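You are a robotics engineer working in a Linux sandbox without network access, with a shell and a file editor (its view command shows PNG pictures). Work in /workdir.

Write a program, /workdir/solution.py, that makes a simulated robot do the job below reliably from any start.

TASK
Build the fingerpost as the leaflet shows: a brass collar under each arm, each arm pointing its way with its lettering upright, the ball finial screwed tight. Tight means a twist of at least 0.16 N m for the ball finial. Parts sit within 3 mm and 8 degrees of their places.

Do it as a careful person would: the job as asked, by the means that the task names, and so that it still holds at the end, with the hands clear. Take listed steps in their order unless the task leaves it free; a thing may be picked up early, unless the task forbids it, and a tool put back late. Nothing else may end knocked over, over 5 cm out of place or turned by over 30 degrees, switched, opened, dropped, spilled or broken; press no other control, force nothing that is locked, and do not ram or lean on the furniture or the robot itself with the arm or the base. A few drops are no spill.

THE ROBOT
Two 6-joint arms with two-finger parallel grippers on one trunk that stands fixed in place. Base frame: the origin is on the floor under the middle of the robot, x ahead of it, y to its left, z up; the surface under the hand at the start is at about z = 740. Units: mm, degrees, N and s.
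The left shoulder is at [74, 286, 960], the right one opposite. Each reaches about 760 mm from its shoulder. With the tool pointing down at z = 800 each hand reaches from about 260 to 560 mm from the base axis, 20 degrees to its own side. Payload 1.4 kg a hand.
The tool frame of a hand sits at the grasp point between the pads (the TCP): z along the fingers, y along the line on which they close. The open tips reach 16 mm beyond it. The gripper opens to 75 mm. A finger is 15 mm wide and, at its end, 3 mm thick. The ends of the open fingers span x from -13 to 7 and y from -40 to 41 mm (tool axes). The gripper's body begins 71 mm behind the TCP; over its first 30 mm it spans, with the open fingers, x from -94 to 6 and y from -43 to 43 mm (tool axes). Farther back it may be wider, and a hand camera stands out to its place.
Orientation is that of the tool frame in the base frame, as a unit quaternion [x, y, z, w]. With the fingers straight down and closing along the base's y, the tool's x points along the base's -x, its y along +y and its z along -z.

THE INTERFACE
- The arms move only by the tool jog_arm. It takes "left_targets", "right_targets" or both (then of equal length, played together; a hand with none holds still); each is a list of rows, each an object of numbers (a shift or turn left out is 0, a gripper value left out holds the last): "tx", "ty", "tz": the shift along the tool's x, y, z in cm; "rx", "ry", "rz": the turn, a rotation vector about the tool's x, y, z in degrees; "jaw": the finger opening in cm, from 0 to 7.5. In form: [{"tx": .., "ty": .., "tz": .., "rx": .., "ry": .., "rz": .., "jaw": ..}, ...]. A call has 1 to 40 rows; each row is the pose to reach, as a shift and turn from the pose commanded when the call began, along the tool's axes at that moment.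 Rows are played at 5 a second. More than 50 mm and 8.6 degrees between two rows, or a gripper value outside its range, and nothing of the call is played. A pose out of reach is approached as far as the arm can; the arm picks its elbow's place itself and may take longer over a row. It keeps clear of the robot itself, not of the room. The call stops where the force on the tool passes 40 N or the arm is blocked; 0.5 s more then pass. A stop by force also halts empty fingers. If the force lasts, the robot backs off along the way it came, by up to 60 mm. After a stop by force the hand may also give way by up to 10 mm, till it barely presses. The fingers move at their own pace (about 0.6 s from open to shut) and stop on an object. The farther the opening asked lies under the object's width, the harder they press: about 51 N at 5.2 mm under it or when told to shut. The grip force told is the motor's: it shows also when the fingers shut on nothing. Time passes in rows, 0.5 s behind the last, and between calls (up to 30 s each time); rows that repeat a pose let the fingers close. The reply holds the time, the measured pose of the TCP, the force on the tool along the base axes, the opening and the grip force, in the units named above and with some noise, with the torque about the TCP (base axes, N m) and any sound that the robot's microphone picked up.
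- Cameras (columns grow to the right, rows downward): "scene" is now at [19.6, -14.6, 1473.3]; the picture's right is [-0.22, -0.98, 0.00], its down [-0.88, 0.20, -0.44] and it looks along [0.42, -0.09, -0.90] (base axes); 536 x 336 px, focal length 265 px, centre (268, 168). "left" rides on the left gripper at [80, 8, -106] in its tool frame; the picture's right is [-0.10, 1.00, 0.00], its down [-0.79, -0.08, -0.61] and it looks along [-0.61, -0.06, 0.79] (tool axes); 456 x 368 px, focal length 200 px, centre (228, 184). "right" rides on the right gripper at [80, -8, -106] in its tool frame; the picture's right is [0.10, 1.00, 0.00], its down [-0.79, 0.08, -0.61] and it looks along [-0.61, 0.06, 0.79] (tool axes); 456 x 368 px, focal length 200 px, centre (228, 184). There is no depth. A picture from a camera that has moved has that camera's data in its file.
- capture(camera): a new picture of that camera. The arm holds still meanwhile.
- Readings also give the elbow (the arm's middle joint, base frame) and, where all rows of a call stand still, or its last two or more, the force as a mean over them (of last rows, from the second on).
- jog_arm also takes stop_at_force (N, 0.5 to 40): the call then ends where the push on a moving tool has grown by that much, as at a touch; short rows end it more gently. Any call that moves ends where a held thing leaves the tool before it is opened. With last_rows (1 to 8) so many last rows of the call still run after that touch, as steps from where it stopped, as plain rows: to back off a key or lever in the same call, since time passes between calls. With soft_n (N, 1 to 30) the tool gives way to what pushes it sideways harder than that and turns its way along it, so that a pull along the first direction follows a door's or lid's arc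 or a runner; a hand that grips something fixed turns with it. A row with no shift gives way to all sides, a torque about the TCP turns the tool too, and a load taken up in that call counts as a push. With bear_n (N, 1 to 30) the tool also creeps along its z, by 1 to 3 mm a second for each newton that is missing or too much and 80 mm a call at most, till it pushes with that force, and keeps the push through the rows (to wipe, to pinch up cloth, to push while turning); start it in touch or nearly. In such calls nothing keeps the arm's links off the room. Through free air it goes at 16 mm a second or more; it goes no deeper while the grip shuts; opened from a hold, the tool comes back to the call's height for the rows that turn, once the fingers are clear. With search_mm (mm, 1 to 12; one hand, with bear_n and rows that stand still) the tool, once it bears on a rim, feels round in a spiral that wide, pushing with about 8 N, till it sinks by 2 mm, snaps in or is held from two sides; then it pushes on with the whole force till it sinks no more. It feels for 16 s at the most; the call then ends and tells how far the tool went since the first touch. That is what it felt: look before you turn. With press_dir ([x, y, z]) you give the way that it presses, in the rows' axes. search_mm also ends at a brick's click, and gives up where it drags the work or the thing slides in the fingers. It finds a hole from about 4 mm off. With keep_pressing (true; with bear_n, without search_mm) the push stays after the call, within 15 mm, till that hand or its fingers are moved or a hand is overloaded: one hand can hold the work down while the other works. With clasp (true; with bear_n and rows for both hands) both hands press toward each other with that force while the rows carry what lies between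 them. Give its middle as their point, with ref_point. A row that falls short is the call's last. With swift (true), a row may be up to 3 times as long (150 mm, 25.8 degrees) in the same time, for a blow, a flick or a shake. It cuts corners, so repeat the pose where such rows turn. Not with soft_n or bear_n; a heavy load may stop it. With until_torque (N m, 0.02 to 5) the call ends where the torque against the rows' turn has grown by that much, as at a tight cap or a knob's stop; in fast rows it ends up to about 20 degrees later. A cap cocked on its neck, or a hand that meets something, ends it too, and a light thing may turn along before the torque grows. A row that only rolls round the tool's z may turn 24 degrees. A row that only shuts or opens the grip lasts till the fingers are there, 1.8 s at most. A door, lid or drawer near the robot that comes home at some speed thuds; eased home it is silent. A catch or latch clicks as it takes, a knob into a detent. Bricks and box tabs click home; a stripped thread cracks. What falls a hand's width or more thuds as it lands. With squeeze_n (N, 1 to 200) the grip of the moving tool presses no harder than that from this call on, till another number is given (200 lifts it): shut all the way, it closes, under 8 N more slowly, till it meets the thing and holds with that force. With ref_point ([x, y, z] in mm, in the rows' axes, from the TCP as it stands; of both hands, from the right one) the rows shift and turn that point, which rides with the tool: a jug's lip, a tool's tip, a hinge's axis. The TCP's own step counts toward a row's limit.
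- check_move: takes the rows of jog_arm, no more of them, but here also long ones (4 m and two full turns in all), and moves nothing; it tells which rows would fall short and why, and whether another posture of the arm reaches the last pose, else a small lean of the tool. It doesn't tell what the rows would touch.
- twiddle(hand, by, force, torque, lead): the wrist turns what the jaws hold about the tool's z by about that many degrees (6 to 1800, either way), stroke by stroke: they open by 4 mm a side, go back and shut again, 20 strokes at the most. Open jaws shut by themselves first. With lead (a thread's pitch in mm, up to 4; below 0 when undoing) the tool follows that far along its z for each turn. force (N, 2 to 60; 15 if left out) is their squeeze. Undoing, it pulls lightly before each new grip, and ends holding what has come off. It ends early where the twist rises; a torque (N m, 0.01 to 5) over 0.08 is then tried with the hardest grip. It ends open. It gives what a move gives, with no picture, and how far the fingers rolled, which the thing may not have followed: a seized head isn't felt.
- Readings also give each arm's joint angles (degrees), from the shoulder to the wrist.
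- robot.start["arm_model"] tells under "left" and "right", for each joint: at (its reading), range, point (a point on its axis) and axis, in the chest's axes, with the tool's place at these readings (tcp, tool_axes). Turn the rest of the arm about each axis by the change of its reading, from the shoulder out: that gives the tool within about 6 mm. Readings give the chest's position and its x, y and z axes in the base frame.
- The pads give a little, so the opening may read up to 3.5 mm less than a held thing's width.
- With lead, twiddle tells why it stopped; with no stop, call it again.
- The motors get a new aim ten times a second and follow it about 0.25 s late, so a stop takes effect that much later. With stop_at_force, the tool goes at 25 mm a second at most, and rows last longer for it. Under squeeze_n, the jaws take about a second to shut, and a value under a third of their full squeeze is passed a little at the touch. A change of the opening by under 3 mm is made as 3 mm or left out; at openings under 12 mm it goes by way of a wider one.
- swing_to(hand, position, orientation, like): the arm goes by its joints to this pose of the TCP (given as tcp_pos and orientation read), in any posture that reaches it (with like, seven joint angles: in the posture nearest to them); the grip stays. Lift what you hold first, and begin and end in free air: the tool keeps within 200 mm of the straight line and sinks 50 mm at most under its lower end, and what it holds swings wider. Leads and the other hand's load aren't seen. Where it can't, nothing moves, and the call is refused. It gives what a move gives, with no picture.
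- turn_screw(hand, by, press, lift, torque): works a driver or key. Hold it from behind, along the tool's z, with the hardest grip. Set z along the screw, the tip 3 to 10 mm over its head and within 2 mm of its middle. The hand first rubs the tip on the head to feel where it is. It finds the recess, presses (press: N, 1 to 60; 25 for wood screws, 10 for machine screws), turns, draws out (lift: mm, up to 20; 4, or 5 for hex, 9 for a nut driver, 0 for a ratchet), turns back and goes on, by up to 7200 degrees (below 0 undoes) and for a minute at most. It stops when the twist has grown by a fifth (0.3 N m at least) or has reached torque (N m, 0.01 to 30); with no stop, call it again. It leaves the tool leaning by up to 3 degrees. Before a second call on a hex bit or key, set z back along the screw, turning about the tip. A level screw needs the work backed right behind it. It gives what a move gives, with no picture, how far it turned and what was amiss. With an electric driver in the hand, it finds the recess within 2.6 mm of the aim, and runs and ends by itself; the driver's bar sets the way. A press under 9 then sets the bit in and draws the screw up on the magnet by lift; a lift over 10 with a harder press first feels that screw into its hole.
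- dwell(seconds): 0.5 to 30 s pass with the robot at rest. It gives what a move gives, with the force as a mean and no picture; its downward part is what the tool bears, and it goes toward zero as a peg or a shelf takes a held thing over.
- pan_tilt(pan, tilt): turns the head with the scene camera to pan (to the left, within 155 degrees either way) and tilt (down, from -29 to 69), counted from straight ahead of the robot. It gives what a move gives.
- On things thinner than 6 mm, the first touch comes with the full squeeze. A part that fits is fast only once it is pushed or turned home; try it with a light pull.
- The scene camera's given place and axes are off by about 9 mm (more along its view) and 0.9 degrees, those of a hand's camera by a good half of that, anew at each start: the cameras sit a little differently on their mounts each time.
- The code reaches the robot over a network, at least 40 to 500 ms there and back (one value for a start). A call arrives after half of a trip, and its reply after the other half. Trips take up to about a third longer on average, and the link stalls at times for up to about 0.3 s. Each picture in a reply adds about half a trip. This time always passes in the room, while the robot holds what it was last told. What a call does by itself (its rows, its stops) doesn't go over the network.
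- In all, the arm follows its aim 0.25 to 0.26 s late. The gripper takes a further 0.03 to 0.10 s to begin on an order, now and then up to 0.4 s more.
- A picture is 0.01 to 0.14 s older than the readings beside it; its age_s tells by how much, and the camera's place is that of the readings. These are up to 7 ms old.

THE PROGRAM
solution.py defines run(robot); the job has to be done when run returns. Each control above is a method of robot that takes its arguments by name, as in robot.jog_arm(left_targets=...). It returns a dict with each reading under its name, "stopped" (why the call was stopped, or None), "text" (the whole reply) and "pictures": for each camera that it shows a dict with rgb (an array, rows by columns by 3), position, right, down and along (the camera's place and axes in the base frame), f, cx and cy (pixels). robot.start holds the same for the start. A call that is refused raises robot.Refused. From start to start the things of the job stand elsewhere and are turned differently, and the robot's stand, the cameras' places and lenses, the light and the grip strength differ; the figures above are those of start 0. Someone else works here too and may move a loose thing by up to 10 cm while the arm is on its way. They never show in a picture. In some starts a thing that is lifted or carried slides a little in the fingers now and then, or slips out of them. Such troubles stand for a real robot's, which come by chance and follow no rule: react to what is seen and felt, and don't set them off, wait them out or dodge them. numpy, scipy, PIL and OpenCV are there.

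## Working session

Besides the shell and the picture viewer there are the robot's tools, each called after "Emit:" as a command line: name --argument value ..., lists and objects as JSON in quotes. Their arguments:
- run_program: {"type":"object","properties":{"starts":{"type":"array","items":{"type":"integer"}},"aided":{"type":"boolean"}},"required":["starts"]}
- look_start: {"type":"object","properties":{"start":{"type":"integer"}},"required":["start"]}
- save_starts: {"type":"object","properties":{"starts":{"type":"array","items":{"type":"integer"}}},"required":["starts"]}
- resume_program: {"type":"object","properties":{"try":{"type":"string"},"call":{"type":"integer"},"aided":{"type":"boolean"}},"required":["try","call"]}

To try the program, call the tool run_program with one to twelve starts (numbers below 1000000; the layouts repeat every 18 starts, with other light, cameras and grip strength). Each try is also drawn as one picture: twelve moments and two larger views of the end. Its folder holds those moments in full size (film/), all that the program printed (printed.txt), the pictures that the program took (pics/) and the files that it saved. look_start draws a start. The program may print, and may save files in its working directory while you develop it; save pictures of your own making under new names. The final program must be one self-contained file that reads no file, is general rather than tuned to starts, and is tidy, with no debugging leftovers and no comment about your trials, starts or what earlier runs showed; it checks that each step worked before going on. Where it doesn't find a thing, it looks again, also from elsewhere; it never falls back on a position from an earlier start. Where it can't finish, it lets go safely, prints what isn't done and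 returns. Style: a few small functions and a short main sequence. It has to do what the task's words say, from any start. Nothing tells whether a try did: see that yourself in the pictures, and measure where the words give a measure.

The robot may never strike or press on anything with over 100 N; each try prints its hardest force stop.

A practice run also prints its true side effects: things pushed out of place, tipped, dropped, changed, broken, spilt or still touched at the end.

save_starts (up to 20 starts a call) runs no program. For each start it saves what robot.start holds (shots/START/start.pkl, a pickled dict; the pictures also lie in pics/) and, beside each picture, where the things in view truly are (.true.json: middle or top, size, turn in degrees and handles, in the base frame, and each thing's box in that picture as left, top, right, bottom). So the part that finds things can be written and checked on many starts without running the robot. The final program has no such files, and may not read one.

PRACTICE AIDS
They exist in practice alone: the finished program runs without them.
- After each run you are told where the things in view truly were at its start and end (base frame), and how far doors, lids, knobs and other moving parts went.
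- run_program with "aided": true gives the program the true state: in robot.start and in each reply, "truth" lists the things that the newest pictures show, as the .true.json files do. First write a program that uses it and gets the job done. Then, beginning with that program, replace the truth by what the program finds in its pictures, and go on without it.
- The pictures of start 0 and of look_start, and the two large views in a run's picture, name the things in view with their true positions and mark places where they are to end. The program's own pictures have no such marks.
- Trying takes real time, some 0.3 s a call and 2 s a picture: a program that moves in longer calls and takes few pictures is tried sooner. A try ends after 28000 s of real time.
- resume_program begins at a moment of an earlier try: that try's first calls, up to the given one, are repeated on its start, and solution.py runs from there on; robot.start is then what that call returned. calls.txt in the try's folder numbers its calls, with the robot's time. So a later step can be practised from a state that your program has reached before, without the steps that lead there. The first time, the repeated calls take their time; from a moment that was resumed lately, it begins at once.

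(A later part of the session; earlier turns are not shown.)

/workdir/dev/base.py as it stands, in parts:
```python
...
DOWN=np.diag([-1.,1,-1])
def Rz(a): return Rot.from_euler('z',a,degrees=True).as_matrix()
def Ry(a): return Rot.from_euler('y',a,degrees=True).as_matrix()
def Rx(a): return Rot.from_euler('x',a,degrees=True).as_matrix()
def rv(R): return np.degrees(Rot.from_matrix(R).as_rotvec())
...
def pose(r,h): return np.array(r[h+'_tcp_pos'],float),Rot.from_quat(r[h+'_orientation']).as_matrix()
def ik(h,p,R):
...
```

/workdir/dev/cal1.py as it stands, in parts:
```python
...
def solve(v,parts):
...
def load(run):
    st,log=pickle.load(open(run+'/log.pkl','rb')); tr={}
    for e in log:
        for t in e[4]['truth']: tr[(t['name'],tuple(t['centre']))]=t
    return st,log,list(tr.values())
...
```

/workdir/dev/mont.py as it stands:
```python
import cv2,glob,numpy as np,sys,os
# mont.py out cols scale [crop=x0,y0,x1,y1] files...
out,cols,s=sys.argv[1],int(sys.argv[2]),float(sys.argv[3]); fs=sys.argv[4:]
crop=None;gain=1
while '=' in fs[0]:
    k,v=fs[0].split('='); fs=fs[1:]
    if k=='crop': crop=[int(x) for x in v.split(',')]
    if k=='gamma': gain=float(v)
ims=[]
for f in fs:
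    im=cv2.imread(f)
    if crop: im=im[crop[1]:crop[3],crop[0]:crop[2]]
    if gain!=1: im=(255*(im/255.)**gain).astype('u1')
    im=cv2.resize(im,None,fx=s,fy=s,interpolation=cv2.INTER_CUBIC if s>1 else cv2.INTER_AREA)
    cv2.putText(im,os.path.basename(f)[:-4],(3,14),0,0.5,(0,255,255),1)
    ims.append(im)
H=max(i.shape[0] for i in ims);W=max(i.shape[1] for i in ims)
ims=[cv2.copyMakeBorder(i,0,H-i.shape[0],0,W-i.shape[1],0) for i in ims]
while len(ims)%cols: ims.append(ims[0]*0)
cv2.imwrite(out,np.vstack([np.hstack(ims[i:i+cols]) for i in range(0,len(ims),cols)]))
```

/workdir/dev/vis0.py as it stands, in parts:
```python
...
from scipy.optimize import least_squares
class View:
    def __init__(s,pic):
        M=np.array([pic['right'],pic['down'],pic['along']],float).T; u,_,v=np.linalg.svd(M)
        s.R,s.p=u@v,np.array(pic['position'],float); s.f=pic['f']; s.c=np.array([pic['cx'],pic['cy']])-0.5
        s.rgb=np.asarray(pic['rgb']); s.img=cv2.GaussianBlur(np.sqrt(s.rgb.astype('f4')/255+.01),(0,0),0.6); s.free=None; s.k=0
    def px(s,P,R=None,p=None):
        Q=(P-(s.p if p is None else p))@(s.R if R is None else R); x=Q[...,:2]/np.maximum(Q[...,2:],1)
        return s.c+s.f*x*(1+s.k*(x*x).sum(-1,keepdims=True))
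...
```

```bash
cd /workdir/dev; export OMP_NUM_THREADS=1 OPENBLAS_NUM_THREADS=1
sed -i "s/s.img=cv2.GaussianBlur(np.sqrt(s.rgb.astype('f4')\/255+.01),(0,0),0.6)/s.img=cv2.GaussianBlur((s.rgb.astype('f4')\/255+.01)**GAM,(0,0),0.6)/; s/^class View:/import os; GAM=float(os.environ.get('GAM',1))\nclass View:/" vis0.py
sed -i "s/^D0=.*/D0=dict(pl=120,pt=12,bo=38,bh=44,ho=12.6,hub=24,hh=26,hho=12.6,bt=12,b0=0,b1=26,tip=14,co=13,ci=9,ch=12,pw=12,p0=-115,p1=115)/" cal1.py
for s in 0 4 22; do (GAM=1.6 python cal2.py ../runs/005_start$s | sed 's/^/g1.6 /' & sleep 3; GAM=1 python cal2.py ../runs/005_start$s| sed 's/^/g1 /'; wait); done
cat > cal3.py <<'E'
from cal1 import *
def chain(q):
    # q: az,j2,j3,j4,side,j6 in degrees (convention of ik)
    R=Rz(q[0]); P=[np.zeros(3)]; A=[R[:,2]]
    p=R@[20,0,0]; P.append(p); A.append(R[:,1]); R=R@Ry(q[1]); p=p+R@[0,0,264]; P.append(p); A.append(R[:,1])
    R=R@Ry(q[2]-13.77); p=p+R@[0,0,252.2]; P.append(p); A.append(R[:,1]); R=R@Ry(q[3]+13.77); p=p+R@[0,0,74]; P.append(p); A.append(-R[:,0])
    R=R@Rx(-q[4]); P.append(p); A.append(R[:,2]); R=R@Rz(q[5]); p=p+R@[44.2,0,166.3]
    return np.array(P),np.array(A),p,R
def feats(q):
    P,A,p,R=chain(q); J=np.c_[A,np.cross(A,p-P)*np.pi/180]
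    com=[(1.2,(P[1]+P[2])/2,2),(1.0,(P[2]+P[3])/2,3),(.45,(P[3]+P[4])/2,4),(.4,P[4],5),(.7,p+R@[-30,0,-90],6)]
    tau=np.array([sum(A[j]@np.cross((c-P[j])/1000,[0,0,-9.81*m]) for m,c,n in com if j<n) for j in range(6)])
    return J,tau,p,R
if __name__=='__main__':
  for run in sys.argv[1:]:
    st,log,tr=load(run); cams=pickle.load(open(run+'/cams2.pkl','rb'))
    for h in('left','right'):
        X=[];Y=[];Wt=[];T=[]
        for k,hh,Rc,pc,C in cams:
            if hh!=h: continue
            v=View(log[k][4]['pictures'][h]); pm,Rm=pose(log[k][3],h); q=ik(h,pm,Rm)[0]; J,tau,p,R=feats(q)
            y=np.r_[rv(Rc@v.R.T),pc-v.p]; lev=v.p-pm
            Jc=np.c_[J[:,:3],J[:,3:]+np.cross(J[:,:3],lev)*np.pi/180].T
            mount=np.block([[Rm,np.zeros((3,3))],[np.zeros((3,3)),Rm]])
            B=np.block([[Rc,np.zeros((3,3))],[np.zeros((3,3)),np.eye(3)]]); Cw=B@C@B.T*1+np.diag([.05]*3+[.3]*3)**2
            L=np.linalg.cholesky(np.linalg.inv(Cw)).T
            X.append(np.c_[Jc,mount,(Jc*tau)[:,1:],(Jc*np.tanh(tau/.05))[:,3:],Jc*np.radians(q-[0,25,85,65,0,0]),np.eye(6)]);Y.append(y);Wt.append(L);T.append(tau)
        X,Y,Wt=map(np.array,(X,Y,Wt))
        for name,use in(('off',range(12)),('off+comp',range(17)),('+back',range(20)),('comp+scale',list(range(17))+list(range(20,26))),('comp+base',list(range(17))+list(range(26,32)))):
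            use=list(use); sg=np.r_[[3]*6,[.5]*3,[4]*3,[3]*5,[2]*3,[3]*6,[1]*3,[5]*3][use]
            A=(Wt@X[:,:,use]).reshape(-1,len(use)); b=(Wt@Y[...,None]).ravel()
            x=np.linalg.solve(A.T@A+np.diag(1/sg**2),A.T@b); r=Y-X[:,:,use]@x
            print(run[-7:],h,name,'chi %.2f'%np.sqrt(np.mean((A@x-b)**2)),'rms',np.round(r.std(0),1),'\n     ',np.round(x[:6],1),np.round(x[6:12],1),np.round(x[12:],2))
E
python cal3.py ../runs/005_start{0,4}
```

```text
g1.6 37 med res 0.20080250355416987 {'pl': 119.81, 'pt': 12.04, 'bo': 38.03, 'bh': 43.84, 'ho': 13.27, 'hub': 23.95, 'hh': 25.32, 'hho': 13.21, 'bt': 11.8, 'b0': -0.11, 'b1': 25.37, 'tip': 14.75, 'co': 12.71, 'ci': 8.75, 'ch': 10.73, 'pw': 12.07, 'p0': -114.19, 'p1': 113.01} [ 0.35 -0.04  0.19  0.18  0.73 -0.18 -0.31  0.28]
g1 37 med res 0.21283984004962386 {'pl': 119.8, 'pt': 12.14, 'bo': 38.11, 'bh': 43.82, 'ho': 12.72, 'hub': 23.84, 'hh': 25.05, 'hho': 12.68, 'bt': 11.87, 'b0': -0.04, 'b1': 25.12, 'tip': 14.66, 'co': 12.65, 'ci': 8.68, 'ch': 10.62, 'pw': 12.13, 'p0': -114.18, 'p1': 112.98} [ 0.16 -0.06 -0.2   0.21  1.05 -0.05 -0.07  0.25]
g1.6 37 med res 0.17440254741121816 {'pl': 119.69, 'pt': 12.06, 'bo': 38.09, 'bh': 43.81, 'ho': 13.23, 'hub': 23.96, 'hh': 25.36, 'hho': 12.97, 'bt': 11.78, 'b0': 0.04, 'b1': 25.21, 'tip': 14.85, 'co': 12.72, 'ci': 8.77, 'ch': 10.77, 'pw': 12.17, 'p0': -114.65, 'p1': 112.44} [-0.3  -0.2  -0.89  0.18  0.29 -0.37  0.12  0.11]
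g1 37 med res 0.19197848225856856 {'pl': 119.67, 'pt': 11.9, 'bo': 37.93, 'bh': 43.79, 'ho': 12.66, 'hub': 23.83, 'hh': 25.08, 'hho': 12.55, 'bt': 11.79, 'b0': 0.04, 'b1': 24.95, 'tip': 14.81, 'co': 12.69, 'ci': 8.65, 'ch': 10.58, 'pw': 12.25, 'p0': -114.6, 'p1': 112.39} [-0.41 -0.19 -0.99  0.22  0.18 -0.33  0.01  0.16]
g1.6 39 med res 0.1923047583901864 {'pl': 119.66, 'pt': 11.8, 'bo': 38.16, 'bh': 43.78, 'ho': 13.48, 'hub': 23.93, 'hh': 25.23, 'hho': 12.99, 'bt': 11.8, 'b0': -0.21, 'b1': 25.07, 'tip': 14.87, 'co': 12.75, 'ci': 8.96, 'ch': 10.87, 'pw': 12.1, 'p0': -114.08, 'p1': 112.12} [-0.94 -0.29 -1.41  0.08  0.14 -0.11 -0.05  0.12]
g1 39 med res 0.2002863407613104 {'pl': 119.65, 'pt': 11.62, 'bo': 37.91, 'bh': 43.77, 'ho': 12.9, 'hub': 23.78, 'hh': 24.96, 'hho': 12.49, 'bt': 11.83, 'b0': -0.21, 'b1': 24.82, 'tip': 14.85, 'co': 12.71, 'ci': 8.89, 'ch': 10.79, 'pw': 12.13, 'p0': -113.95, 'p1': 111.99} [-0.87 -0.27 -1.37  0.09  0.36 -0.09  0.14  0.11]
_start0 left off chi 3.98 rms [0.3 0.2 0.1 1.7 3.2 2. ] 
      [-0.3 -1.2  2.5 -3.4 -0.5 -0.1] [ 0.6  0.3  0.1  0.6  6.  -4.3] []
_start0 left off+comp chi 3.44 rms [0.4 0.3 0.1 1.8 3.4 1.6] 
      [-0.3 -3.3  3.2 -3.1 -0.6  0. ] [ 0.7  0.5 -0.1  0.1  6.7 -0.5] [ 0.17 -0.13  0.34  2.4   2.58]
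_start0 left +back chi 3.43 rms [0.4 0.3 0.1 1.8 3.4 1.6] 
      [-0.3 -3.3  3.2 -3.  -0.5  0. ] [ 0.7  0.5 -0.1  0.1  6.7 -0.3] [ 0.17 -0.13  0.29  3.4   0.18  0.02 -0.16  0.16]
_start0 left comp+scale chi 2.95 rms [0.3 0.3 0.2 1.4 2.7 1.6] 
      [-0.  -6.5  5.6 -2.9 -0.6  0.2] [ 0.6  0.5 -0.2 -0.6  6.   0.6] [ 0.53 -0.61  1.12  0.51 12.81  0.59 -2.24  0.35  0.78 -0.37  0.19]
_start0 left comp+base chi 1.43 rms [0.2 0.1 0.1 0.8 1.5 1.3] 
      [ 0.2 -0.6  0.1 -2.2 -0.5  1. ] [ 0.7  0.5 -0.2 -0.6  5.3  0.2] [  0.05  -0.02   0.52   0.28   1.78  -0.1   -0.25   0.32 -10.34  -0.57
  -0.41]
_start0 right off chi 3.33 rms [1.1 0.5 0.2 2.5 5.1 4.5] 
      [ 0.5  0.1  1.6 -2.8 -0.  -1.8] [ 0.3  0.4 -0.1  6.1 -1.5 -6.2] []
_start0 right off+comp chi 2.63 rms [0.9 0.4 0.2 1.9 4.5 4.2] 
      [ 0.4 -2.8  1.8 -2.7  0.1 -1.9] [ 0.5  0.6 -0.1  5.1 -0.  -0.8] [0.18 0.1  0.24 1.29 3.04]
_start0 right +back chi 2.57 rms [1.  0.4 0.2 1.9 4.5 4.3] 
      [ 0.4 -2.8  1.5 -2.8  0.1 -1.9] [ 0.5  0.6 -0.1  5.2 -0.2 -1. ] [ 0.18  0.17 -0.21 -0.21  0.22  0.12  0.2   0.2 ]
_start0 right comp+scale chi 2.39 rms [0.9 0.5 0.2 2.2 4.3 4.2] 
      [ 0.4 -2.1 -0.  -3.   0.  -1.9] [ 0.4  0.6 -0.1  4.9 -0.6 -1.9] [ 0.09  0.49  0.46  0.75  2.98  0.11  1.46  0.94  1.49 -0.3  -0.04]
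_start0 right comp+base chi 2.26 rms [1.  0.4 0.2 1.9 4.6 4.3] 
      [-0.1 -1.4  0.4 -2.2  0.3 -2.6] [ 0.5  0.6 -0.1  5.   0.5  0.6] [ 0.12  0.13  0.23  0.93  3.39 -0.09 -0.46 -0.21 -5.53  2.01  0.82]
_start4 left off chi 4.48 rms [0.4 0.2 0.2 1.5 2.3 1.6] 
      [ 0.3  1.6 -1.8  2.1  0.3 -1.5] [-0.2  0.6  0.2 -0.7 -5.4 -0.7] []
_start4 left off+comp chi 3.48 rms [0.4 0.4 0.2 1.6 2.  1.5] 
      [ 0.5  2.1 -2.3  2.6  0.2 -1.3] [-0.2  0.5  0.1 -0.4 -6.4  2.3] [-0.07 -0.04  1.46 -1.49 -1.77]
_start4 left +back chi 3.36 rms [0.3 0.4 0.2 1.6 2.1 1.5] 
      [ 0.5  2.2 -2.8  2.6  0.2 -1.3] [-0.2  0.4  0.1 -0.5 -6.5  2. ] [-0.07  0.08  0.68 -3.59 -2.61  0.23  0.28  0.06]
_start4 left comp+scale chi 2.60 rms [0.3 0.3 0.2 1.8 1.4 1.6] 
      [ 0.3 -1.7 -3.7  2.6  0.2 -1.3] [-0.2  0.7  0.1  0.1 -6.5  1.5] [ 0.4   0.24  0.37  2.7  -5.03 -0.61 -3.21  0.04 -0.88  1.73  0.06]
_start4 left comp+base chi 1.56 rms [0.2 0.2 0.2 1.  1.5 1. ] 
      [-0.1  0.8 -0.4  1.8  0.1 -1.6] [-0.2  0.6  0.1 -0.1 -5.9  2.4] [-0.02  0.04  0.9   1.13  0.68 -0.03 -0.58  0.19  7.14  1.29  4.53]
_start4 right off chi 3.52 rms [0.7 0.6 0.2 3.8 4.2 3.2] 
      [ 0.8 -0.6  2.1 -3.4 -0.2 -1.6] [-0.5 -0.4 -0.1 -1.   0.3 -7.7] []
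_start4 right off+comp chi 2.52 rms [0.6 0.3 0.2 2.3 4.2 2.9] 
      [ 0.6 -4.3  5.  -3.5  0.  -1.9] [-0.1  0.  -0.1 -2.5  2.7 -0.4] [ 0.2  -0.35  0.95  2.23  1.03]
_start4 right +back chi 2.47 rms [0.6 0.3 0.2 2.3 4.3 2.9] 
      [ 0.7 -4.3  4.8 -3.6  0.  -1.9] [-0.1  0.  -0.1 -2.4  2.7 -0.6] [ 0.21 -0.31  0.47  0.94  0.24  0.14  0.17  0.05]
_start4 right comp+scale chi 2.11 rms [0.6 0.3 0.3 2.2 3.7 2.9] 
      [ 0.4 -4.5  5.  -3.8  0.1 -1.9] [-0.  -0.1 -0.1 -3.1  2.8 -1.4] [ 0.22 -0.28  1.23  0.25  0.81  0.54  0.2   0.32  0.82 -0.9   0.01]
_start4 right comp+base chi 1.42 rms [0.5 0.3 0.2 2.3 2.7 2.8] 
      [ 0.1 -2.   2.  -2.7  0.2 -2.3] [-0.   0.1 -0.1 -3.7  2.9 -1. ] [ 0.11 -0.21  0.6   1.31  1.81 -0.1  -0.33 -0.04 -9.2   1.05 -1.37]
```

```bash
cd /workdir; cat >> dev/base.py <<'E'
class Arm:
    def __init__(s,robot,h): s.b,s.h,s.r=robot,h,robot.start
    def call(s,name,**k):
        s.r=getattr(s.b,name)(**k)
        if s.r['stopped']: print('   stopped:',s.r['stopped'])
        return s.r
    @property
    def p(s): return pose(s.r,s.h)[0]
    @property
    def R(s): return pose(s.r,s.h)[1]
    @property
    def F(s): return np.array(s.r[s.h+'_contact_force'])
    @property
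    def w(s): return s.r[s.h+'_gripper_width']
    def jog(s,rows,**k): return s.call('jog_arm',**{s.h+'_targets':rows},**k)
    def rows(s,p,R=None,mm=30,deg=7):
        d=s.R.T@(np.asarray(p,float)-s.p); w=np.zeros(3) if R is None else rv(s.R.T@R)
        n=int(min(39,max(1,np.ceil(max(np.linalg.norm(d)/mm,np.linalg.norm(w)/deg)))))
        return [dict(zip(('tx','ty','tz','rx','ry','rz'),map(float,np.r_[d/10,w]*(i+1)/n))) for i in range(n)]
    def move(s,p,R=None,mm=30,deg=7,**k): return s.jog(s.rows(p,R,mm,deg),**k)
    def settle(s,p,R=None,tol=.5,n=6):
        for i in range(n):
            if np.linalg.norm(s.p-p)<tol and (R is None or np.linalg.norm(rv(s.R.T@R))<.5): break
            s.move(p,R)
    def swing(s,p,R): return s.call('swing_to',hand=s.h,position=[float(v) for v in p],orientation=Rot.from_matrix(R).as_quat().tolist())
    def grip(s,w,**k): return s.jog([{'jaw':w/10}],**k)
    def true(s,name,near=None):
        t=[t for t in s.r['truth'] if t['name']==name]
        if near is not None: t.sort(key=lambda t:np.linalg.norm(np.subtract(t['centre'],near)))
        return (np.array(t[0]['centre']),t[0]['yaw'],t[0]['tilt']) if t else None
np.set_printoptions(precision=1,suppress=True,linewidth=200)
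E
cat > solution.py <<'E'
import sys; sys.path.insert(0,'/workdir/dev')
from base import *
def run(robot):
    L,A=Arm(robot,'left'),Arm(robot,'right'); t0=time.time()
    L.swing([250,520,1000],Rz(40)@DOWN)
    A.swing([330,-100,980],Rz(100)@DOWN); A.call('dwell',seconds=1); p0,R0=A.p,A.R; print(p0)
    for ax in ('tx','ty','tz'):
        out=[]
        for st in [1]*5+[-1]*8+[1]*3:
            A.jog([{ax:st*0.1}]); out.append(R0.T@(A.p-p0))
        print(ax);print(np.array(out).T)
    out=[]
    for k in range(6): A.call('dwell',seconds=1); out.append(R0.T@(A.p-p0))
    print(np.array(out).T)
    rng=np.random.default_rng(0)
    for k in range(5):
        t=p0+rng.normal(size=3)*3; out=[]
        for i in range(5): A.move(t,R0); out.append(np.r_[np.linalg.norm(A.p-t),np.linalg.norm(rv(A.R.T@R0))])
        print('servo',np.array(out).T.round(2).tolist())
    for k in range(5):
        t=p0+rng.normal(size=3)*3; out=[]
        for i in range(4):
            r=A.rows(t,R0)[-1]; rows=[]
            for a in (3,-2.4,1.8,-1.3,.9,-.5,0):
                q=dict(r); q['tx']+=a*.1; q['ty']+=a*.1; q['tz']+=a*.1; rows.append(q)
            A.jog(rows); out.append(np.r_[np.linalg.norm(A.p-t),np.linalg.norm(rv(A.R.T@R0))])
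        print('dither',np.array(out).T.round(2).tolist())
    print(time.time()-t0,A.r['time'])
    robot.capture(camera='scene'); A.call('dwell',seconds=.5)
    c,yaw,_=A.true('iron signpost foot'); R=Rz((yaw+45)%90-45)@DOWN
    A.move([c[0],c[1],850],R); A.settle([c[0],c[1],850],R); A.move([c[0],c[1],775]); print(A.p,A.F)
    A.grip(0); print(A.w,A.F,A.true('iron signpost foot'))
    for k in range(6): A.move(A.p+[0,0,8],mm=4); print(A.p,A.F,A.true('iron signpost foot'))
    A.move([370,0,A.p[2]],Rz(45)@R,mm=10,deg=4); print(A.p,A.F,A.true('iron signpost foot'))
    A.move([370,0,765],mm=4,stop_at_force=20); print(A.p,A.F,A.true('iron signpost foot'))
    A.grip(75); A.move(A.p+[0,0,100]); robot.capture(camera='scene')
E
```

```text
(no output)
```

Emit:
run_program --starts '[0]' --aided true

```text
start 0: the program ran to its end; ended at 134 s after 124 calls; force stops 0; side effects: none; picture: runs/006_start0/film.png
truly, at the start (base frame, mm): iron signpost foot middle [417.0, -120.0, 762.0], turned 105.0 degrees; square post middle [388.0, -340.0, 758.0], turned 90.0 degrees; brass collar middle [491.0, -276.0, 746.0], turned 131.0 degrees; blue sign arm middle [436.0, 268.0, 757.0], turned -94.0 degrees; brass collar middle [298.0, -470.0, 750.0], turned 90.0 degrees; yellow sign arm middle [263.0, 279.0, 757.0], turned -94.0 degrees; brass collar middle [388.0, -410.0, 750.0], turned 90.0 degrees; green sign arm middle [646.0, 355.0, 753.0], turned 60.0 degrees; brass collar middle [388.0, -470.0, 750.0], turned 90.0 degrees; red sign arm middle [321.0, 275.0, 757.0], turned -94.0 degrees; brass collar middle [495.0, -374.0, 750.0], turned -175.0 degrees; white sign arm middle [379.0, 271.0, 757.0], turned -94.0 degrees; ball finial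 middle [514.0, -483.0, 759.0], turned 48.0 degrees; collar tray middle [388.0, -405.0, 746.0], turned -90.0 degrees; sign arm tray middle [379.0, 270.0, 746.0], turned -94.0 degrees; fingerpost leaflet middle [701.0, -101.0, 873.0], turned -98.0 degrees
truly, at the end (base frame, mm): iron signpost foot middle [369.0, -1.0, 762.0], turned 151.0 degrees; square post middle [388.0, -340.0, 758.0], turned 90.0 degrees; brass collar middle [491.0, -276.0, 746.0], turned 131.0 degrees; blue sign arm middle [436.0, 268.0, 757.0], turned -94.0 degrees; brass collar middle [298.0, -470.0, 750.0], turned 90.0 degrees; yellow sign arm middle [263.0, 279.0, 757.0], turned -94.0 degrees; brass collar middle [388.0, -410.0, 750.0], turned 90.0 degrees; green sign arm middle [646.0, 355.0, 753.0], turned 60.0 degrees; brass collar middle [388.0, -470.0, 750.0], turned 90.0 degrees; red sign arm middle [321.0, 275.0, 757.0], turned -94.0 degrees; brass collar middle [495.0, -374.0, 750.0], turned -175.0 degrees; white sign arm middle [379.0, 271.0, 757.0], turned -94.0 degrees; ball finial middle [514.0, -483.0, 759.0], turned 48.0 degrees; sign arm tray middle [379.0, 270.0, 746.0], turned -94.0 degrees; fingerpost leaflet middle [701.0, -101.0, 873.0], turned -98.0 degrees; collar tray middle [388.0, -405.0, 746.0], turned -90.0 degrees
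[330.  -98.9 978.7]
tx
[[ 0.   1.1  1.1  1.9  3.9  3.5  2.5  2.2  2.6  2.2  1.   0.2 -1.8 -0.4 -0.5 -0.2]
 [-0.1 -0.5 -0.7 -0.7 -0.5 -0.1  0.4  0.7  0.4  0.8  0.9  0.6  1.2  0.4  0.8  0.6]
 [ 0.  -0.  -0.1  0.1 -0.9 -0.9 -0.7 -0.8 -0.8 -0.8 -1.  -1.3 -1.9 -1.5 -1.6 -1.6]]
ty
[[-0.1 -0.1  0.  -0.   0.4  0.4  0.4  0.9  0.9  0.4  0.4  0.6  0.3 -0.8  0.2 -0.1]
 [ 0.5  0.5  1.4  2.9  2.7  2.7  2.7  2.7  2.8  1.5  0.9  0.1 -1.5 -0.9 -1.3 -0. ]
 [-1.5 -1.5 -0.9 -0.3 -0.2 -0.1 -0.1 -0.4 -0.5 -1.2 -2.3 -2.5 -2.4 -2.4 -2.3 -1.9]]
tz
[[ 1.2  1.1  0.3  0.7  0.9  0.4  1.4  0.4  0.7  1.5  1.   0.7  1.3  0.7  0.   0.5]
 [-0.1  0.4  0.6  0.2  1.   1.3  1.1  1.7  0.7  0.9  0.8  1.8  1.3  1.   1.   0.6]
 [-0.3  1.6  2.2  3.5  4.4  4.5  4.3  3.1  1.7  1.5 -0.  -0.2 -1.4 -1.5 -1.5 -1.2]]
[[ 0.6  0.6  0.6  0.6  0.6  0.6]
 [ 0.7  0.7  0.7  0.7  0.7  0.7]
 [-1.2 -1.2 -1.2 -1.2 -1.2 -1.2]]
servo [[0.97, 0.97, 0.79, 0.78, 1.09], [0.23, 0.23, 0.11, 0.11, 0.27]]
servo [[0.72, 0.73, 0.58, 0.57, 0.38], [0.2, 0.11, 0.2, 0.2, 0.43]]
servo [[1.79, 0.93, 1.72, 1.21, 1.54], [0.26, 0.27, 0.25, 0.4, 0.36]]
servo [[1.17, 1.29, 0.99, 1.04, 0.95], [0.16, 0.23, 0.34, 0.23, 0.23]]
servo [[3.34, 0.93, 1.4, 1.33, 0.76], [0.4, 0.34, 0.2, 0.23, 0.3]]
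dither [[1.28, 0.48, 0.36, 0.91], [0.34, 0.11, 0.26, 0.2]]
dither [[0.54, 1.32, 1.15, 1.84], [0.11, 0.2, 0.23, 0.47]]
dither [[2.13, 0.8, 0.76, 0.55], [0.28, 0.16, 0.18, 0.18]]
dither [[1.11, 0.44, 1.55, 2.38], [0.28, 0.0, 0.16, 0.23]]
dither [[2.52, 0.72, 1.21, 1.08], [0.34, 0.11, 0.16, 0.0]]
125.60158944129944 108.4
[ 419.1 -117.3  780. ] [1.  0.2 1.5]
38.0 [-0.8 -0.3  0.6] (array([ 417., -120.,  762.]), 105.0, 0)
[ 419.  -119.9  779.3] [-0.2  0.3 -1.3] (array([ 417., -120.,  762.]), 105.0, 0)
[ 418.7 -121.6  779.9] [ 3.6  2.8 -6.1] (array([ 417., -120.,  762.]), 105.0, 0)
[ 418.4 -120.5  779.7] [-6.5 -2.7 -9.7] (array([ 417., -120.,  762.]), 105.0, 0)
[ 417.5 -122.5  780.6] [ -9.5  -5.2 -12.8] (array([ 416., -121.,  762.]), 106.0, 0)
[ 412.4 -123.7  782.6] [ -2.2  -0.4 -14.7] (array([ 410., -124.,  764.]), 106.0, 1)
[ 411.1 -124.6  784.6] [  2.2   1.3 -16.7] (array([ 409., -125.,  765.]), 106.0, 2)
[369.2  -1.8 784.9] [ -2.7  -3.3 -15.4] (array([368.,  -1., 764.]), 151.0, 1)
[369.4  -0.5 782. ] [-4.3 -4.4 -8.7] (array([369.,  -1., 762.]), 151.0, 0)
```

```bash
cd /workdir; cat $(ls -d runs/* | tail -1)/printed.txt | head -24
```

```text
[330.  -98.9 978.7]
tx
[[ 0.   1.1  1.1  1.9  3.9  3.5  2.5  2.2  2.6  2.2  1.   0.2 -1.8 -0.4 -0.5 -0.2]
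 [-0.1 -0.5 -0.7 -0.7 -0.5 -0.1  0.4  0.7  0.4  0.8  0.9  0.6  1.2  0.4  0.8  0.6]
 [ 0.  -0.  -0.1  0.1 -0.9 -0.9 -0.7 -0.8 -0.8 -0.8 -1.  -1.3 -1.9 -1.5 -1.6 -1.6]]
ty
[[-0.1 -0.1  0.  -0.   0.4  0.4  0.4  0.9  0.9  0.4  0.4  0.6  0.3 -0.8  0.2 -0.1]
 [ 0.5  0.5  1.4  2.9  2.7  2.7  2.7  2.7  2.8  1.5  0.9  0.1 -1.5 -0.9 -1.3 -0. ]
 [-1.5 -1.5 -0.9 -0.3 -0.2 -0.1 -0.1 -0.4 -0.5 -1.2 -2.3 -2.5 -2.4 -2.4 -2.3 -1.9]]
tz
[[ 1.2  1.1  0.3  0.7  0.9  0.4  1.4  0.4  0.7  1.5  1.   0.7  1.3  0.7  0.   0.5]
 [-0.1  0.4  0.6  0.2  1.   1.3  1.1  1.7  0.7  0.9  0.8  1.8  1.3  1.   1.   0.6]
 [-0.3  1.6  2.2  3.5  4.4  4.5  4.3  3.1  1.7  1.5 -0.  -0.2 -1.4 -1.5 -1.5 -1.2]]
[[ 0.6  0.6  0.6  0.6  0.6  0.6]
 [ 0.7  0.7  0.7  0.7  0.7  0.7]
 [-1.2 -1.2 -1.2 -1.2 -1.2 -1.2]]
servo [[0.97, 0.97, 0.79, 0.78, 1.09], [0.23, 0.23, 0.11, 0.11, 0.27]]
servo [[0.72, 0.73, 0.58, 0.57, 0.38], [0.2, 0.11, 0.2, 0.2, 0.43]]
servo [[1.79, 0.93, 1.72, 1.21, 1.54], [0.26, 0.27, 0.25, 0.4, 0.36]]
servo [[1.17, 1.29, 0.99, 1.04, 0.95], [0.16, 0.23, 0.34, 0.23, 0.23]]
servo [[3.34, 0.93, 1.4, 1.33, 0.76], [0.4, 0.34, 0.2, 0.23, 0.3]]
dither [[1.28, 0.48, 0.36, 0.91], [0.34, 0.11, 0.26, 0.2]]
dither [[0.54, 1.32, 1.15, 1.84], [0.11, 0.2, 0.23, 0.47]]
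dither [[2.13, 0.8, 0.76, 0.55], [0.28, 0.16, 0.18, 0.18]]
```

```bash
cd /workdir/dev; cat > cal4.py <<'E'
from cal3 import *
def corr(h,x,pm,Rm):
    J,tau,p,R=feats(ik(h,pm,Rm)[0]); d=J.T@(x[:6]+np.r_[0,0,0,x[15:18]]*tau)
    return pm+d[3:]+x[6:9],rm(d[:3])@Rm
def fitcal(run,h):
    st,log,tr=load(run); cams=[c for c in pickle.load(open(run+'/cams2.pkl','rb')) if c[1]==h]
    data=[(View(log[c[0]][4]['pictures'][h]),pose(log[c[0]][3],h),c) for c in cams]
    def f(x,raw=False):
        out=[]
        for v,(pm,Rm),(k,_,Rc,pc,C) in data:
            p,R=corr(h,x,pm,Rm); Rp=R@rm(x[9:12])@Rm.T@v.R; pp=p+R@(Rm.T@(v.p-pm)+x[12:15])
            e=np.r_[rv(Rp.T@Rc),pc-pp]; L=np.linalg.cholesky(np.linalg.inv(C+np.diag([.05]*3+[.3]*3)**2)).T
            out.append(e if raw else L@e)
        return np.array(out) if raw else np.r_[np.ravel(out),x/np.r_[[1,1,1,3,1,3],[8]*3,[.5]*3,[4]*3,[1.5]*3]]
    x=least_squares(f,np.zeros(18),loss='cauchy',f_scale=1.5).x
    print(run[-7:],h,x.round(1),'mad',np.median(abs(f(x,True)),0).round(2).tolist()); return x
if __name__=='__main__':
    C={(s,h):fitcal(f'../runs/005_start{s}',h) for s in(0,4,22) for h in('left','right')}
    pickle.dump(C,open('cal.pkl','wb'))
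    for a in (0,15,25,35,45):
        for x in (343,443,520): k=ik('right',[x,-340,765],Ry(a)@DOWN); print(a,x,k and k[0],k and round(k[1]))
    for az in (0,20,44,61,80):
        k=ik('right',[369,0,830],Rz(az)@Ry(-65)@DOWN); print(az,k and k[0],k and round(k[1]))
E
python cal4.py; tail -3 ../runs/006_start0/calls.txt
```

```text
_start0 left [  0.4  -0.1   0.   -2.5  -0.5   0.7 -10.9  -2.    0.9   0.8   0.4  -0.1  -0.3   5.7   0.7   0.8  -0.    0.8] mad [0.14, 0.11, 0.11, 0.78, 0.98, 0.47]
_start0 right [-0.1  0.8 -0.1 -2.3  0.1 -2.5 -8.6  1.   0.3  0.4  0.5 -0.1  6.   0.2 -2.8 -0.2 -0.2  0.8] mad [0.34, 0.28, 0.24, 1.92, 2.27, 0.94]
_start4 left [-0.2  0.3 -0.   1.5  0.3 -1.8  7.5  1.8  5.  -0.1  0.5  0.   0.4 -5.6  3.8  1.1  0.4  1.5] mad [0.27, 0.12, 0.08, 0.61, 0.97, 0.48]
_start4 right [ 0.6 -0.   0.2 -2.9 -0.1 -1.8 -9.9 -1.4 -3.1 -0.2 -0.  -0.1 -3.3  1.2 -6.3 -0.   0.2  0.1] mad [0.24, 0.35, 0.16, 2.21, 0.94, 0.8]
start22 left [-0.2  0.3 -0.   1.3  0.3 -2.1  7.   0.7  5.7 -0.2 -0.  -0.1 -3.9 -0.2 11.   1.3  0.5  1.4] mad [0.23, 0.13, 0.09, 0.6, 0.66, 0.55]
start22 right [  0.7   0.    0.3  -3.3  -0.2  -1.9  -9.8  -1.   -2.7  -0.4   0.2  -0.1  -1.1   1.8 -11.2  -0.    0.2   0.5] mad [0.24, 0.29, 0.19, 1.92, 0.96, 0.57]
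0 343 [ -7.   30.7 119.2  30.1   0.   -7. ] 313
0 443 [-5.3 47.5 88.  44.4  0.  -5.3] 412
0 520 [-4.5 66.1 51.9 62.   0.  -4.5] 488
15 343 [ -6.2  43.2 102.   49.8  -1.6  -6. ] 371
15 443 [-4.9 63.1 62.5 69.3 -1.3 -4.7] 470
15 520 None None
25 343 [-5.8 52.4 89.9 62.6 -2.5 -5.3] 407
25 443 [-4.6 78.5 36.4 90.  -2.  -4.2] 506
25 520 None None
35 343 [-5.5 62.2 77.1 75.6 -3.2 -4.5] 439
35 443 None None
35 520 None None
45 343 [-5.3 72.9 63.  89.  -3.7 -3.7] 469
45 443 None None
45 520 None None
0 [ 59.5  28.  129.3 -24.7 -51.3  35.6] 275
20 [ 54.   25.  140.7 -46.3 -30.5  15.9] 231
44 [ 44.2  24.  145.4 -54.3  -0.2   0.1] 212
61 [ 37.   24.5 143.1 -50.5  21.6 -10.7] 221
80 [ 30.7  26.4 135.  -35.8  43.4 -26.2] 254
122 132.1 s jog_arm
123 133.4 s jog_arm
124 133.5 s capture
```

```bash
cd /workdir; cat > dev/aid.py <<'E'
from cal4 import *
CAL=pickle.load(open('/workdir/dev/cal.pkl','rb'))
class TArm(Arm):
    """arm whose p,R are calibrated"""
    def __init__(s,robot,h,start=0): super().__init__(robot,h); s.x=CAL[(start,h)]
    @property
    def p(s): return corr(s.h,s.x,*pose(s.r,s.h))[0]
    @property
    def R(s): return corr(s.h,s.x,*pose(s.r,s.h))[1]
    def look(s,cam=None): s.r=dict(s.r,truth=s.b.capture(camera=cam or s.h)['truth'])
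    def go(s,p,R,n=2):
        s.move(p,R); s.settle(np.array(p,float),R,1.0,n)
    def spiral(s,push,rad,turns=3,n=30,yaw=0):
        rows=[]; R=s.R
        for i in range(n):
            a=2*np.pi*turns*i/n; r=rad*min(1,(i+1)/n*1.5)
            d=R.T@[r*np.cos(a),r*np.sin(a),-push*min(1,(i+1)/4)]; w=R.T@[0,0,yaw*np.sin(a*.61)]
            rows.append(dict(zip(('tx','ty','tz','rx','ry','rz'),map(float,np.r_[d/10,w]))))
        rows.append(dict(zip(('tx','ty','tz'),map(float,R.T@[0,0,-push/10]))))
        return s.jog(rows)
E
cat > solution.py <<'E'
import sys; sys.path.insert(0,'/workdir/dev')
from aid import *
def run(robot):
    L,A=TArm(robot,'left'),TArm(robot,'right'); N='square post'
    A.call('dwell',seconds=.5); L.r=A.r
    R=Ry(18)@DOWN; p=np.array([388-30,-340,765.])
    A.go(p+[0,0,110],R); A.grip(35); A.go(p+[0,0,35],R); A.look(); A.go(p,R,4); print(A.p,A.F); A.look()
    A.grip(0); print(A.w,A.p,A.F,A.true(N)); A.look()
    A.move(A.p+[0,0,150],mm=15); A.look(); print(A.p,A.F,A.true(N))
    R2=Rz(61)@Ry(-72)@DOWN; f=np.array([369,-1,784.])
    A.go(f+[0,0,85+40],R2); A.look('scene'); print(A.p,A.F,A.true(N))
    L.r=A.r; Rl=Rz(-29)@Ry(-20)@DOWN; L.go(f+[0,0,130]-Rl@[80,8,-106]-Rz(-29)@[170,0,0],Rl); L.look(); A.r=L.r
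    for it in range(3):
        c=A.true(N)[0]; A.settle(A.p+f+[0,0,115+8]-c,R2,.7,3); print(A.p,A.true(N))
    A.look(); A.look('left')
    for k in range(4):
        A.move(A.p+[0,0,-5]); print('down',A.p,A.F,A.true(N))
    A.look('left')
    A.spiral(4,3); print('spiral',A.p,A.F,A.true(N),A.true('iron signpost foot'))
    for k in range(6):
        A.move(A.p+[0,0,-10],mm=4); print('down',A.p,A.F,A.true(N), [l for l in A.r['text'].split('\n') if 'sound' in l or 'hear' in l])
    A.look('left')
E
```

```text
(no output)
```

Emit:
resume_program --try "runs/006_start0" --call 124 --aided true

```text
start 0: the program ran to its end; ended at 185 s after 50 calls; force stops 0; side effects: fp post is still touched; picture: runs/007_start0/film.png
truly, at the start (base frame, mm): iron signpost foot middle [417.0, -120.0, 762.0], turned 105.0 degrees; square post middle [388.0, -340.0, 758.0], turned 90.0 degrees; brass collar middle [491.0, -276.0, 746.0], turned 131.0 degrees; blue sign arm middle [436.0, 268.0, 757.0], turned -94.0 degrees; brass collar middle [298.0, -470.0, 750.0], turned 90.0 degrees; yellow sign arm middle [263.0, 279.0, 757.0], turned -94.0 degrees; brass collar middle [388.0, -410.0, 750.0], turned 90.0 degrees; green sign arm middle [646.0, 355.0, 753.0], turned 60.0 degrees; brass collar middle [388.0, -470.0, 750.0], turned 90.0 degrees; red sign arm middle [321.0, 275.0, 757.0], turned -94.0 degrees; brass collar middle [495.0, -374.0, 750.0], turned -175.0 degrees; white sign arm middle [379.0, 271.0, 757.0], turned -94.0 degrees; ball finial middle [514.0, -483.0, 759.0], turned 48.0 degrees; collar tray middle [388.0, -405.0, 746.0], turned -90.0 degrees; sign arm tray middle [379.0, 270.0, 746.0], turned -94.0 degrees; fingerpost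 leaflet middle [701.0, -101.0, 873.0], turned -98.0 degrees
truly, at the end (base frame, mm): iron signpost foot middle [369.0, -1.0, 762.0], turned 151.0 degrees; square post middle [390.0, -3.0, 877.0], turned 147.0 degrees; brass collar middle [491.0, -276.0, 746.0], turned 131.0 degrees; blue sign arm middle [436.0, 268.0, 757.0], turned -94.0 degrees; yellow sign arm middle [263.0, 279.0, 757.0], turned -94.0 degrees; brass collar middle [388.0, -410.0, 750.0], turned 90.0 degrees; green sign arm middle [646.0, 355.0, 753.0], turned 60.0 degrees; brass collar middle [388.0, -470.0, 750.0], turned 90.0 degrees; red sign arm middle [321.0, 275.0, 757.0], turned -94.0 degrees; white sign arm middle [379.0, 271.0, 757.0], turned -94.0 degrees; ball finial middle [514.0, -483.0, 759.0], turned 48.0 degrees; sign arm tray middle [379.0, 270.0, 746.0], turned -94.0 degrees; fingerpost leaflet middle [701.0, -101.0, 873.0], turned -98.0 degrees; collar tray middle [388.0, -405.0, 746.0], turned -90.0 degrees
[ 359.2 -339.9  764.7] [-0.5 -0.4  0.2]
11.5 [ 359.  -339.9  764.5] [ 1.4 -1.6 -0.3] (array([ 388., -340.,  758.]), 90.0, 90)
[ 363.6 -337.   909.8] [ 2.4 -0.8 -1.8] (array([ 390., -337.,  902.]), 90.0, 91)
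[368.5  -1.4 907.4] [0.8 1.5 0.1] (array([372.,   7., 933.]), 151.0, 2)
[370.3 -29.5 879.5] (array([379., -22., 903.]), 145.0, 8)
[370.1 -29.4 879.3] (array([379., -22., 903.]), 145.0, 8)
[370.1 -29.4 879.3] (array([379., -22., 903.]), 145.0, 8)
down [370.9 -26.7 877.9] [ -0.5 -11.2   3.1] (array([380., -20., 902.]), 146.0, 8)
down [372.6 -23.9 877.2] [ -1.7 -11.1   2.2] (array([381., -17., 901.]), 146.0, 6)
down [373.  -22.9 875.9] [ -2.7 -12.3   1.7] (array([381., -16., 900.]), 146.0, 6)
down [374.  -21.1 874.3] [ -2.4 -12.1   1.9] (array([382., -14., 899.]), 146.0, 5)
spiral [375.2 -19.6 874.1] [ 0.1 -9.5 -0.8] (array([383., -13., 899.]), 147.0, 4) (array([369.,  -1., 762.]), 151.0, 0)
down [377.3 -16.4 873.3] [ -6.5 -15.7   5.6] (array([385., -10., 899.]), 147.0, 2) []
down [379.7 -12.6 872.6] [ -3.4 -12.6   5.3] (array([386.,  -7., 899.]), 147.0, 1) []
down [381.9  -9.5 871.7] [ -3.7 -13.4   6.1] (array([388.,  -4., 899.]), 148.0, 3) []
down [382.9  -7.3 871.3] [ -2.3 -13.5   6.5] (array([389.,  -2., 899.]), 148.0, 5) []
down [383.1 -10.  853. ] [ -2.1 -10.4   4. ] (array([390.,  -4., 881.]), 147.0, 4) []
down [383.7  -8.4 849. ] [ -1.8 -11.3   5.6] (array([390.,  -3., 877.]), 147.0, 5) []
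```

```bash
cd /workdir; ls runs/007_start0/pics/*.png | xargs -n1 basename | tr '\n' ' '; f=($(ls runs/007_start0/pics/*.png)); python dev/mont.py dev/v.png 3 1 ${f[@]: -9}; cat runs/007_start0/calls.txt | tail -50 | tr '\n' ';'
```

```text
147_scene.png 156_right.png 162_right.png 164_right.png 167_right.png 171_scene.png 175_left.png 186_right.png 187_left.png 192_left.png 201_left.png 125 134.6 s dwell;126 137.5 s jog_arm;127 138.3 s jog_arm;128 139.1 s jog_arm;129 140.0 s jog_arm;130 141.2 s jog_arm;131 141.9 s jog_arm;132 142.0 s capture;133 143.0 s jog_arm;134 143.8 s jog_arm;135 144.5 s jog_arm;136 145.3 s jog_arm;137 146.0 s jog_arm;138 146.1 s capture;139 147.1 s jog_arm;140 147.1 s capture;141 149.7 s jog_arm;142 149.8 s capture;143 153.6 s jog_arm;144 154.3 s jog_arm;145 155.1 s jog_arm;146 155.2 s capture;147 159.6 s jog_arm;148 160.3 s jog_arm;149 161.1 s jog_arm;150 161.1 s capture;151 161.9 s jog_arm;152 162.7 s jog_arm;153 163.4 s jog_arm;154 164.2 s jog_arm;155 165.1 s jog_arm;156 165.8 s jog_arm;157 166.6 s jog_arm;158 167.3 s jog_arm;159 168.1 s jog_arm;160 168.2 s capture;161 168.3 s capture;162 169.1 s jog_arm;163 169.8 s jog_arm;164 170.6 s jog_arm;165 171.3 s jog_arm;166 171.4 s capture;167 178.2 s jog_arm;168 179.3 s jog_arm;169 180.5 s jog_arm;170 181.7 s jog_arm;171 183.0 s jog_arm;172 184.2 s jog_arm;173 185.3 s jog_arm;174 185.4 s capture;
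```

View /workdir/dev/v.png

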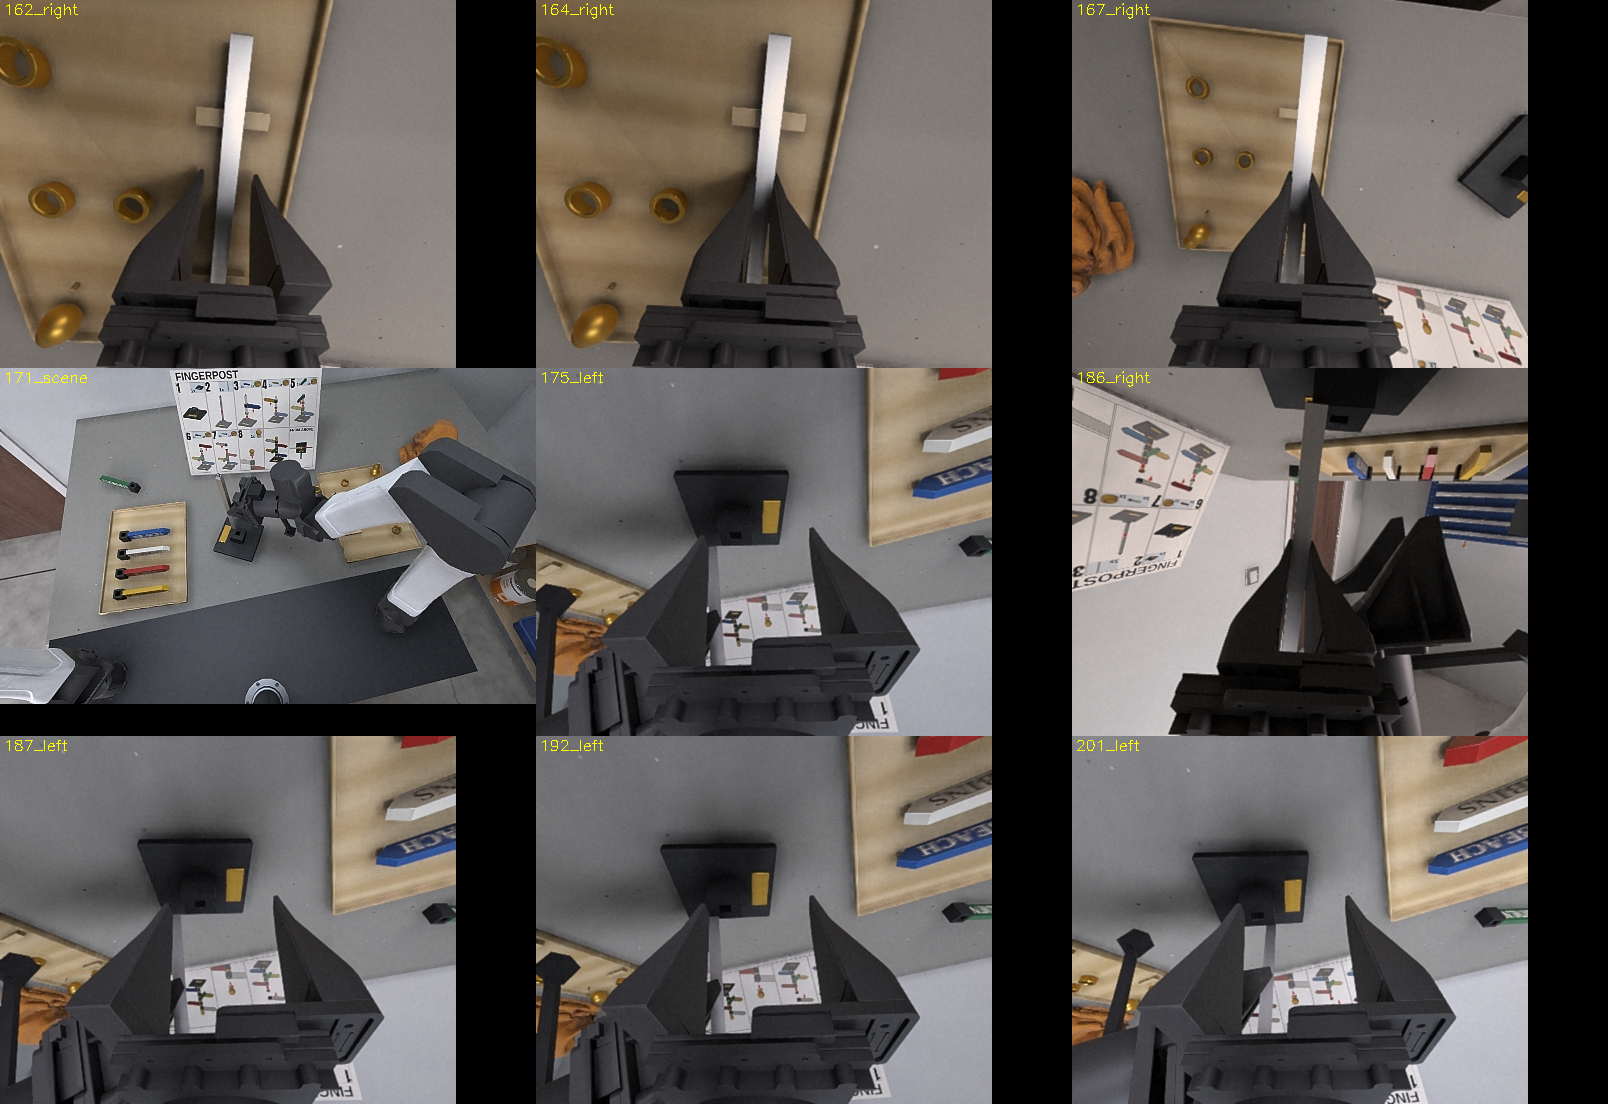

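```bash
cd /workdir; cat > solution.py <<'E'
import sys; sys.path.insert(0,'/workdir/dev')
from aid import *
def snd(A): return [l for l in A.r['text'].split('\n') if not l.startswith(('left','right','time','chest','head'))]
def run(robot):
    L,A=TArm(robot,'left'),TArm(robot,'right'); N='square post'
    A.call('dwell',seconds=.5); L.r=A.r
    R2=Rz(61)@Ry(-72)@DOWN; f=np.array([369,-1,784.])
    Rl=Rz(-29)@Ry(-45)@DOWN; L.go(f+[0,0,110]-Rz(-29)@[110,0,0],Rl); L.look(); A.r=L.r
    print(A.p,rv(A.R@R2.T),A.true(N))
    for it in range(3):
        c=A.true(N)[0]; A.settle(A.p+f+[0,0,115+8]-c,R2,.7,3); print(A.p,A.true(N))
    A.look(); A.look('left')
    for k in range(4):
        A.move(A.p+[0,0,-5]); print('down',A.p,A.F,A.true(N),snd(A))
    A.look('left'); A.look()
    A.spiral(4,3); print('spiral',A.p,A.F,A.true(N),A.true('iron signpost foot'),snd(A))
    for k in range(6):
        A.move(A.p+[0,0,-10],mm=4); print('down',A.p,A.F,A.true(N),snd(A))
    A.look('left')
E
```

```text
(no output)
```

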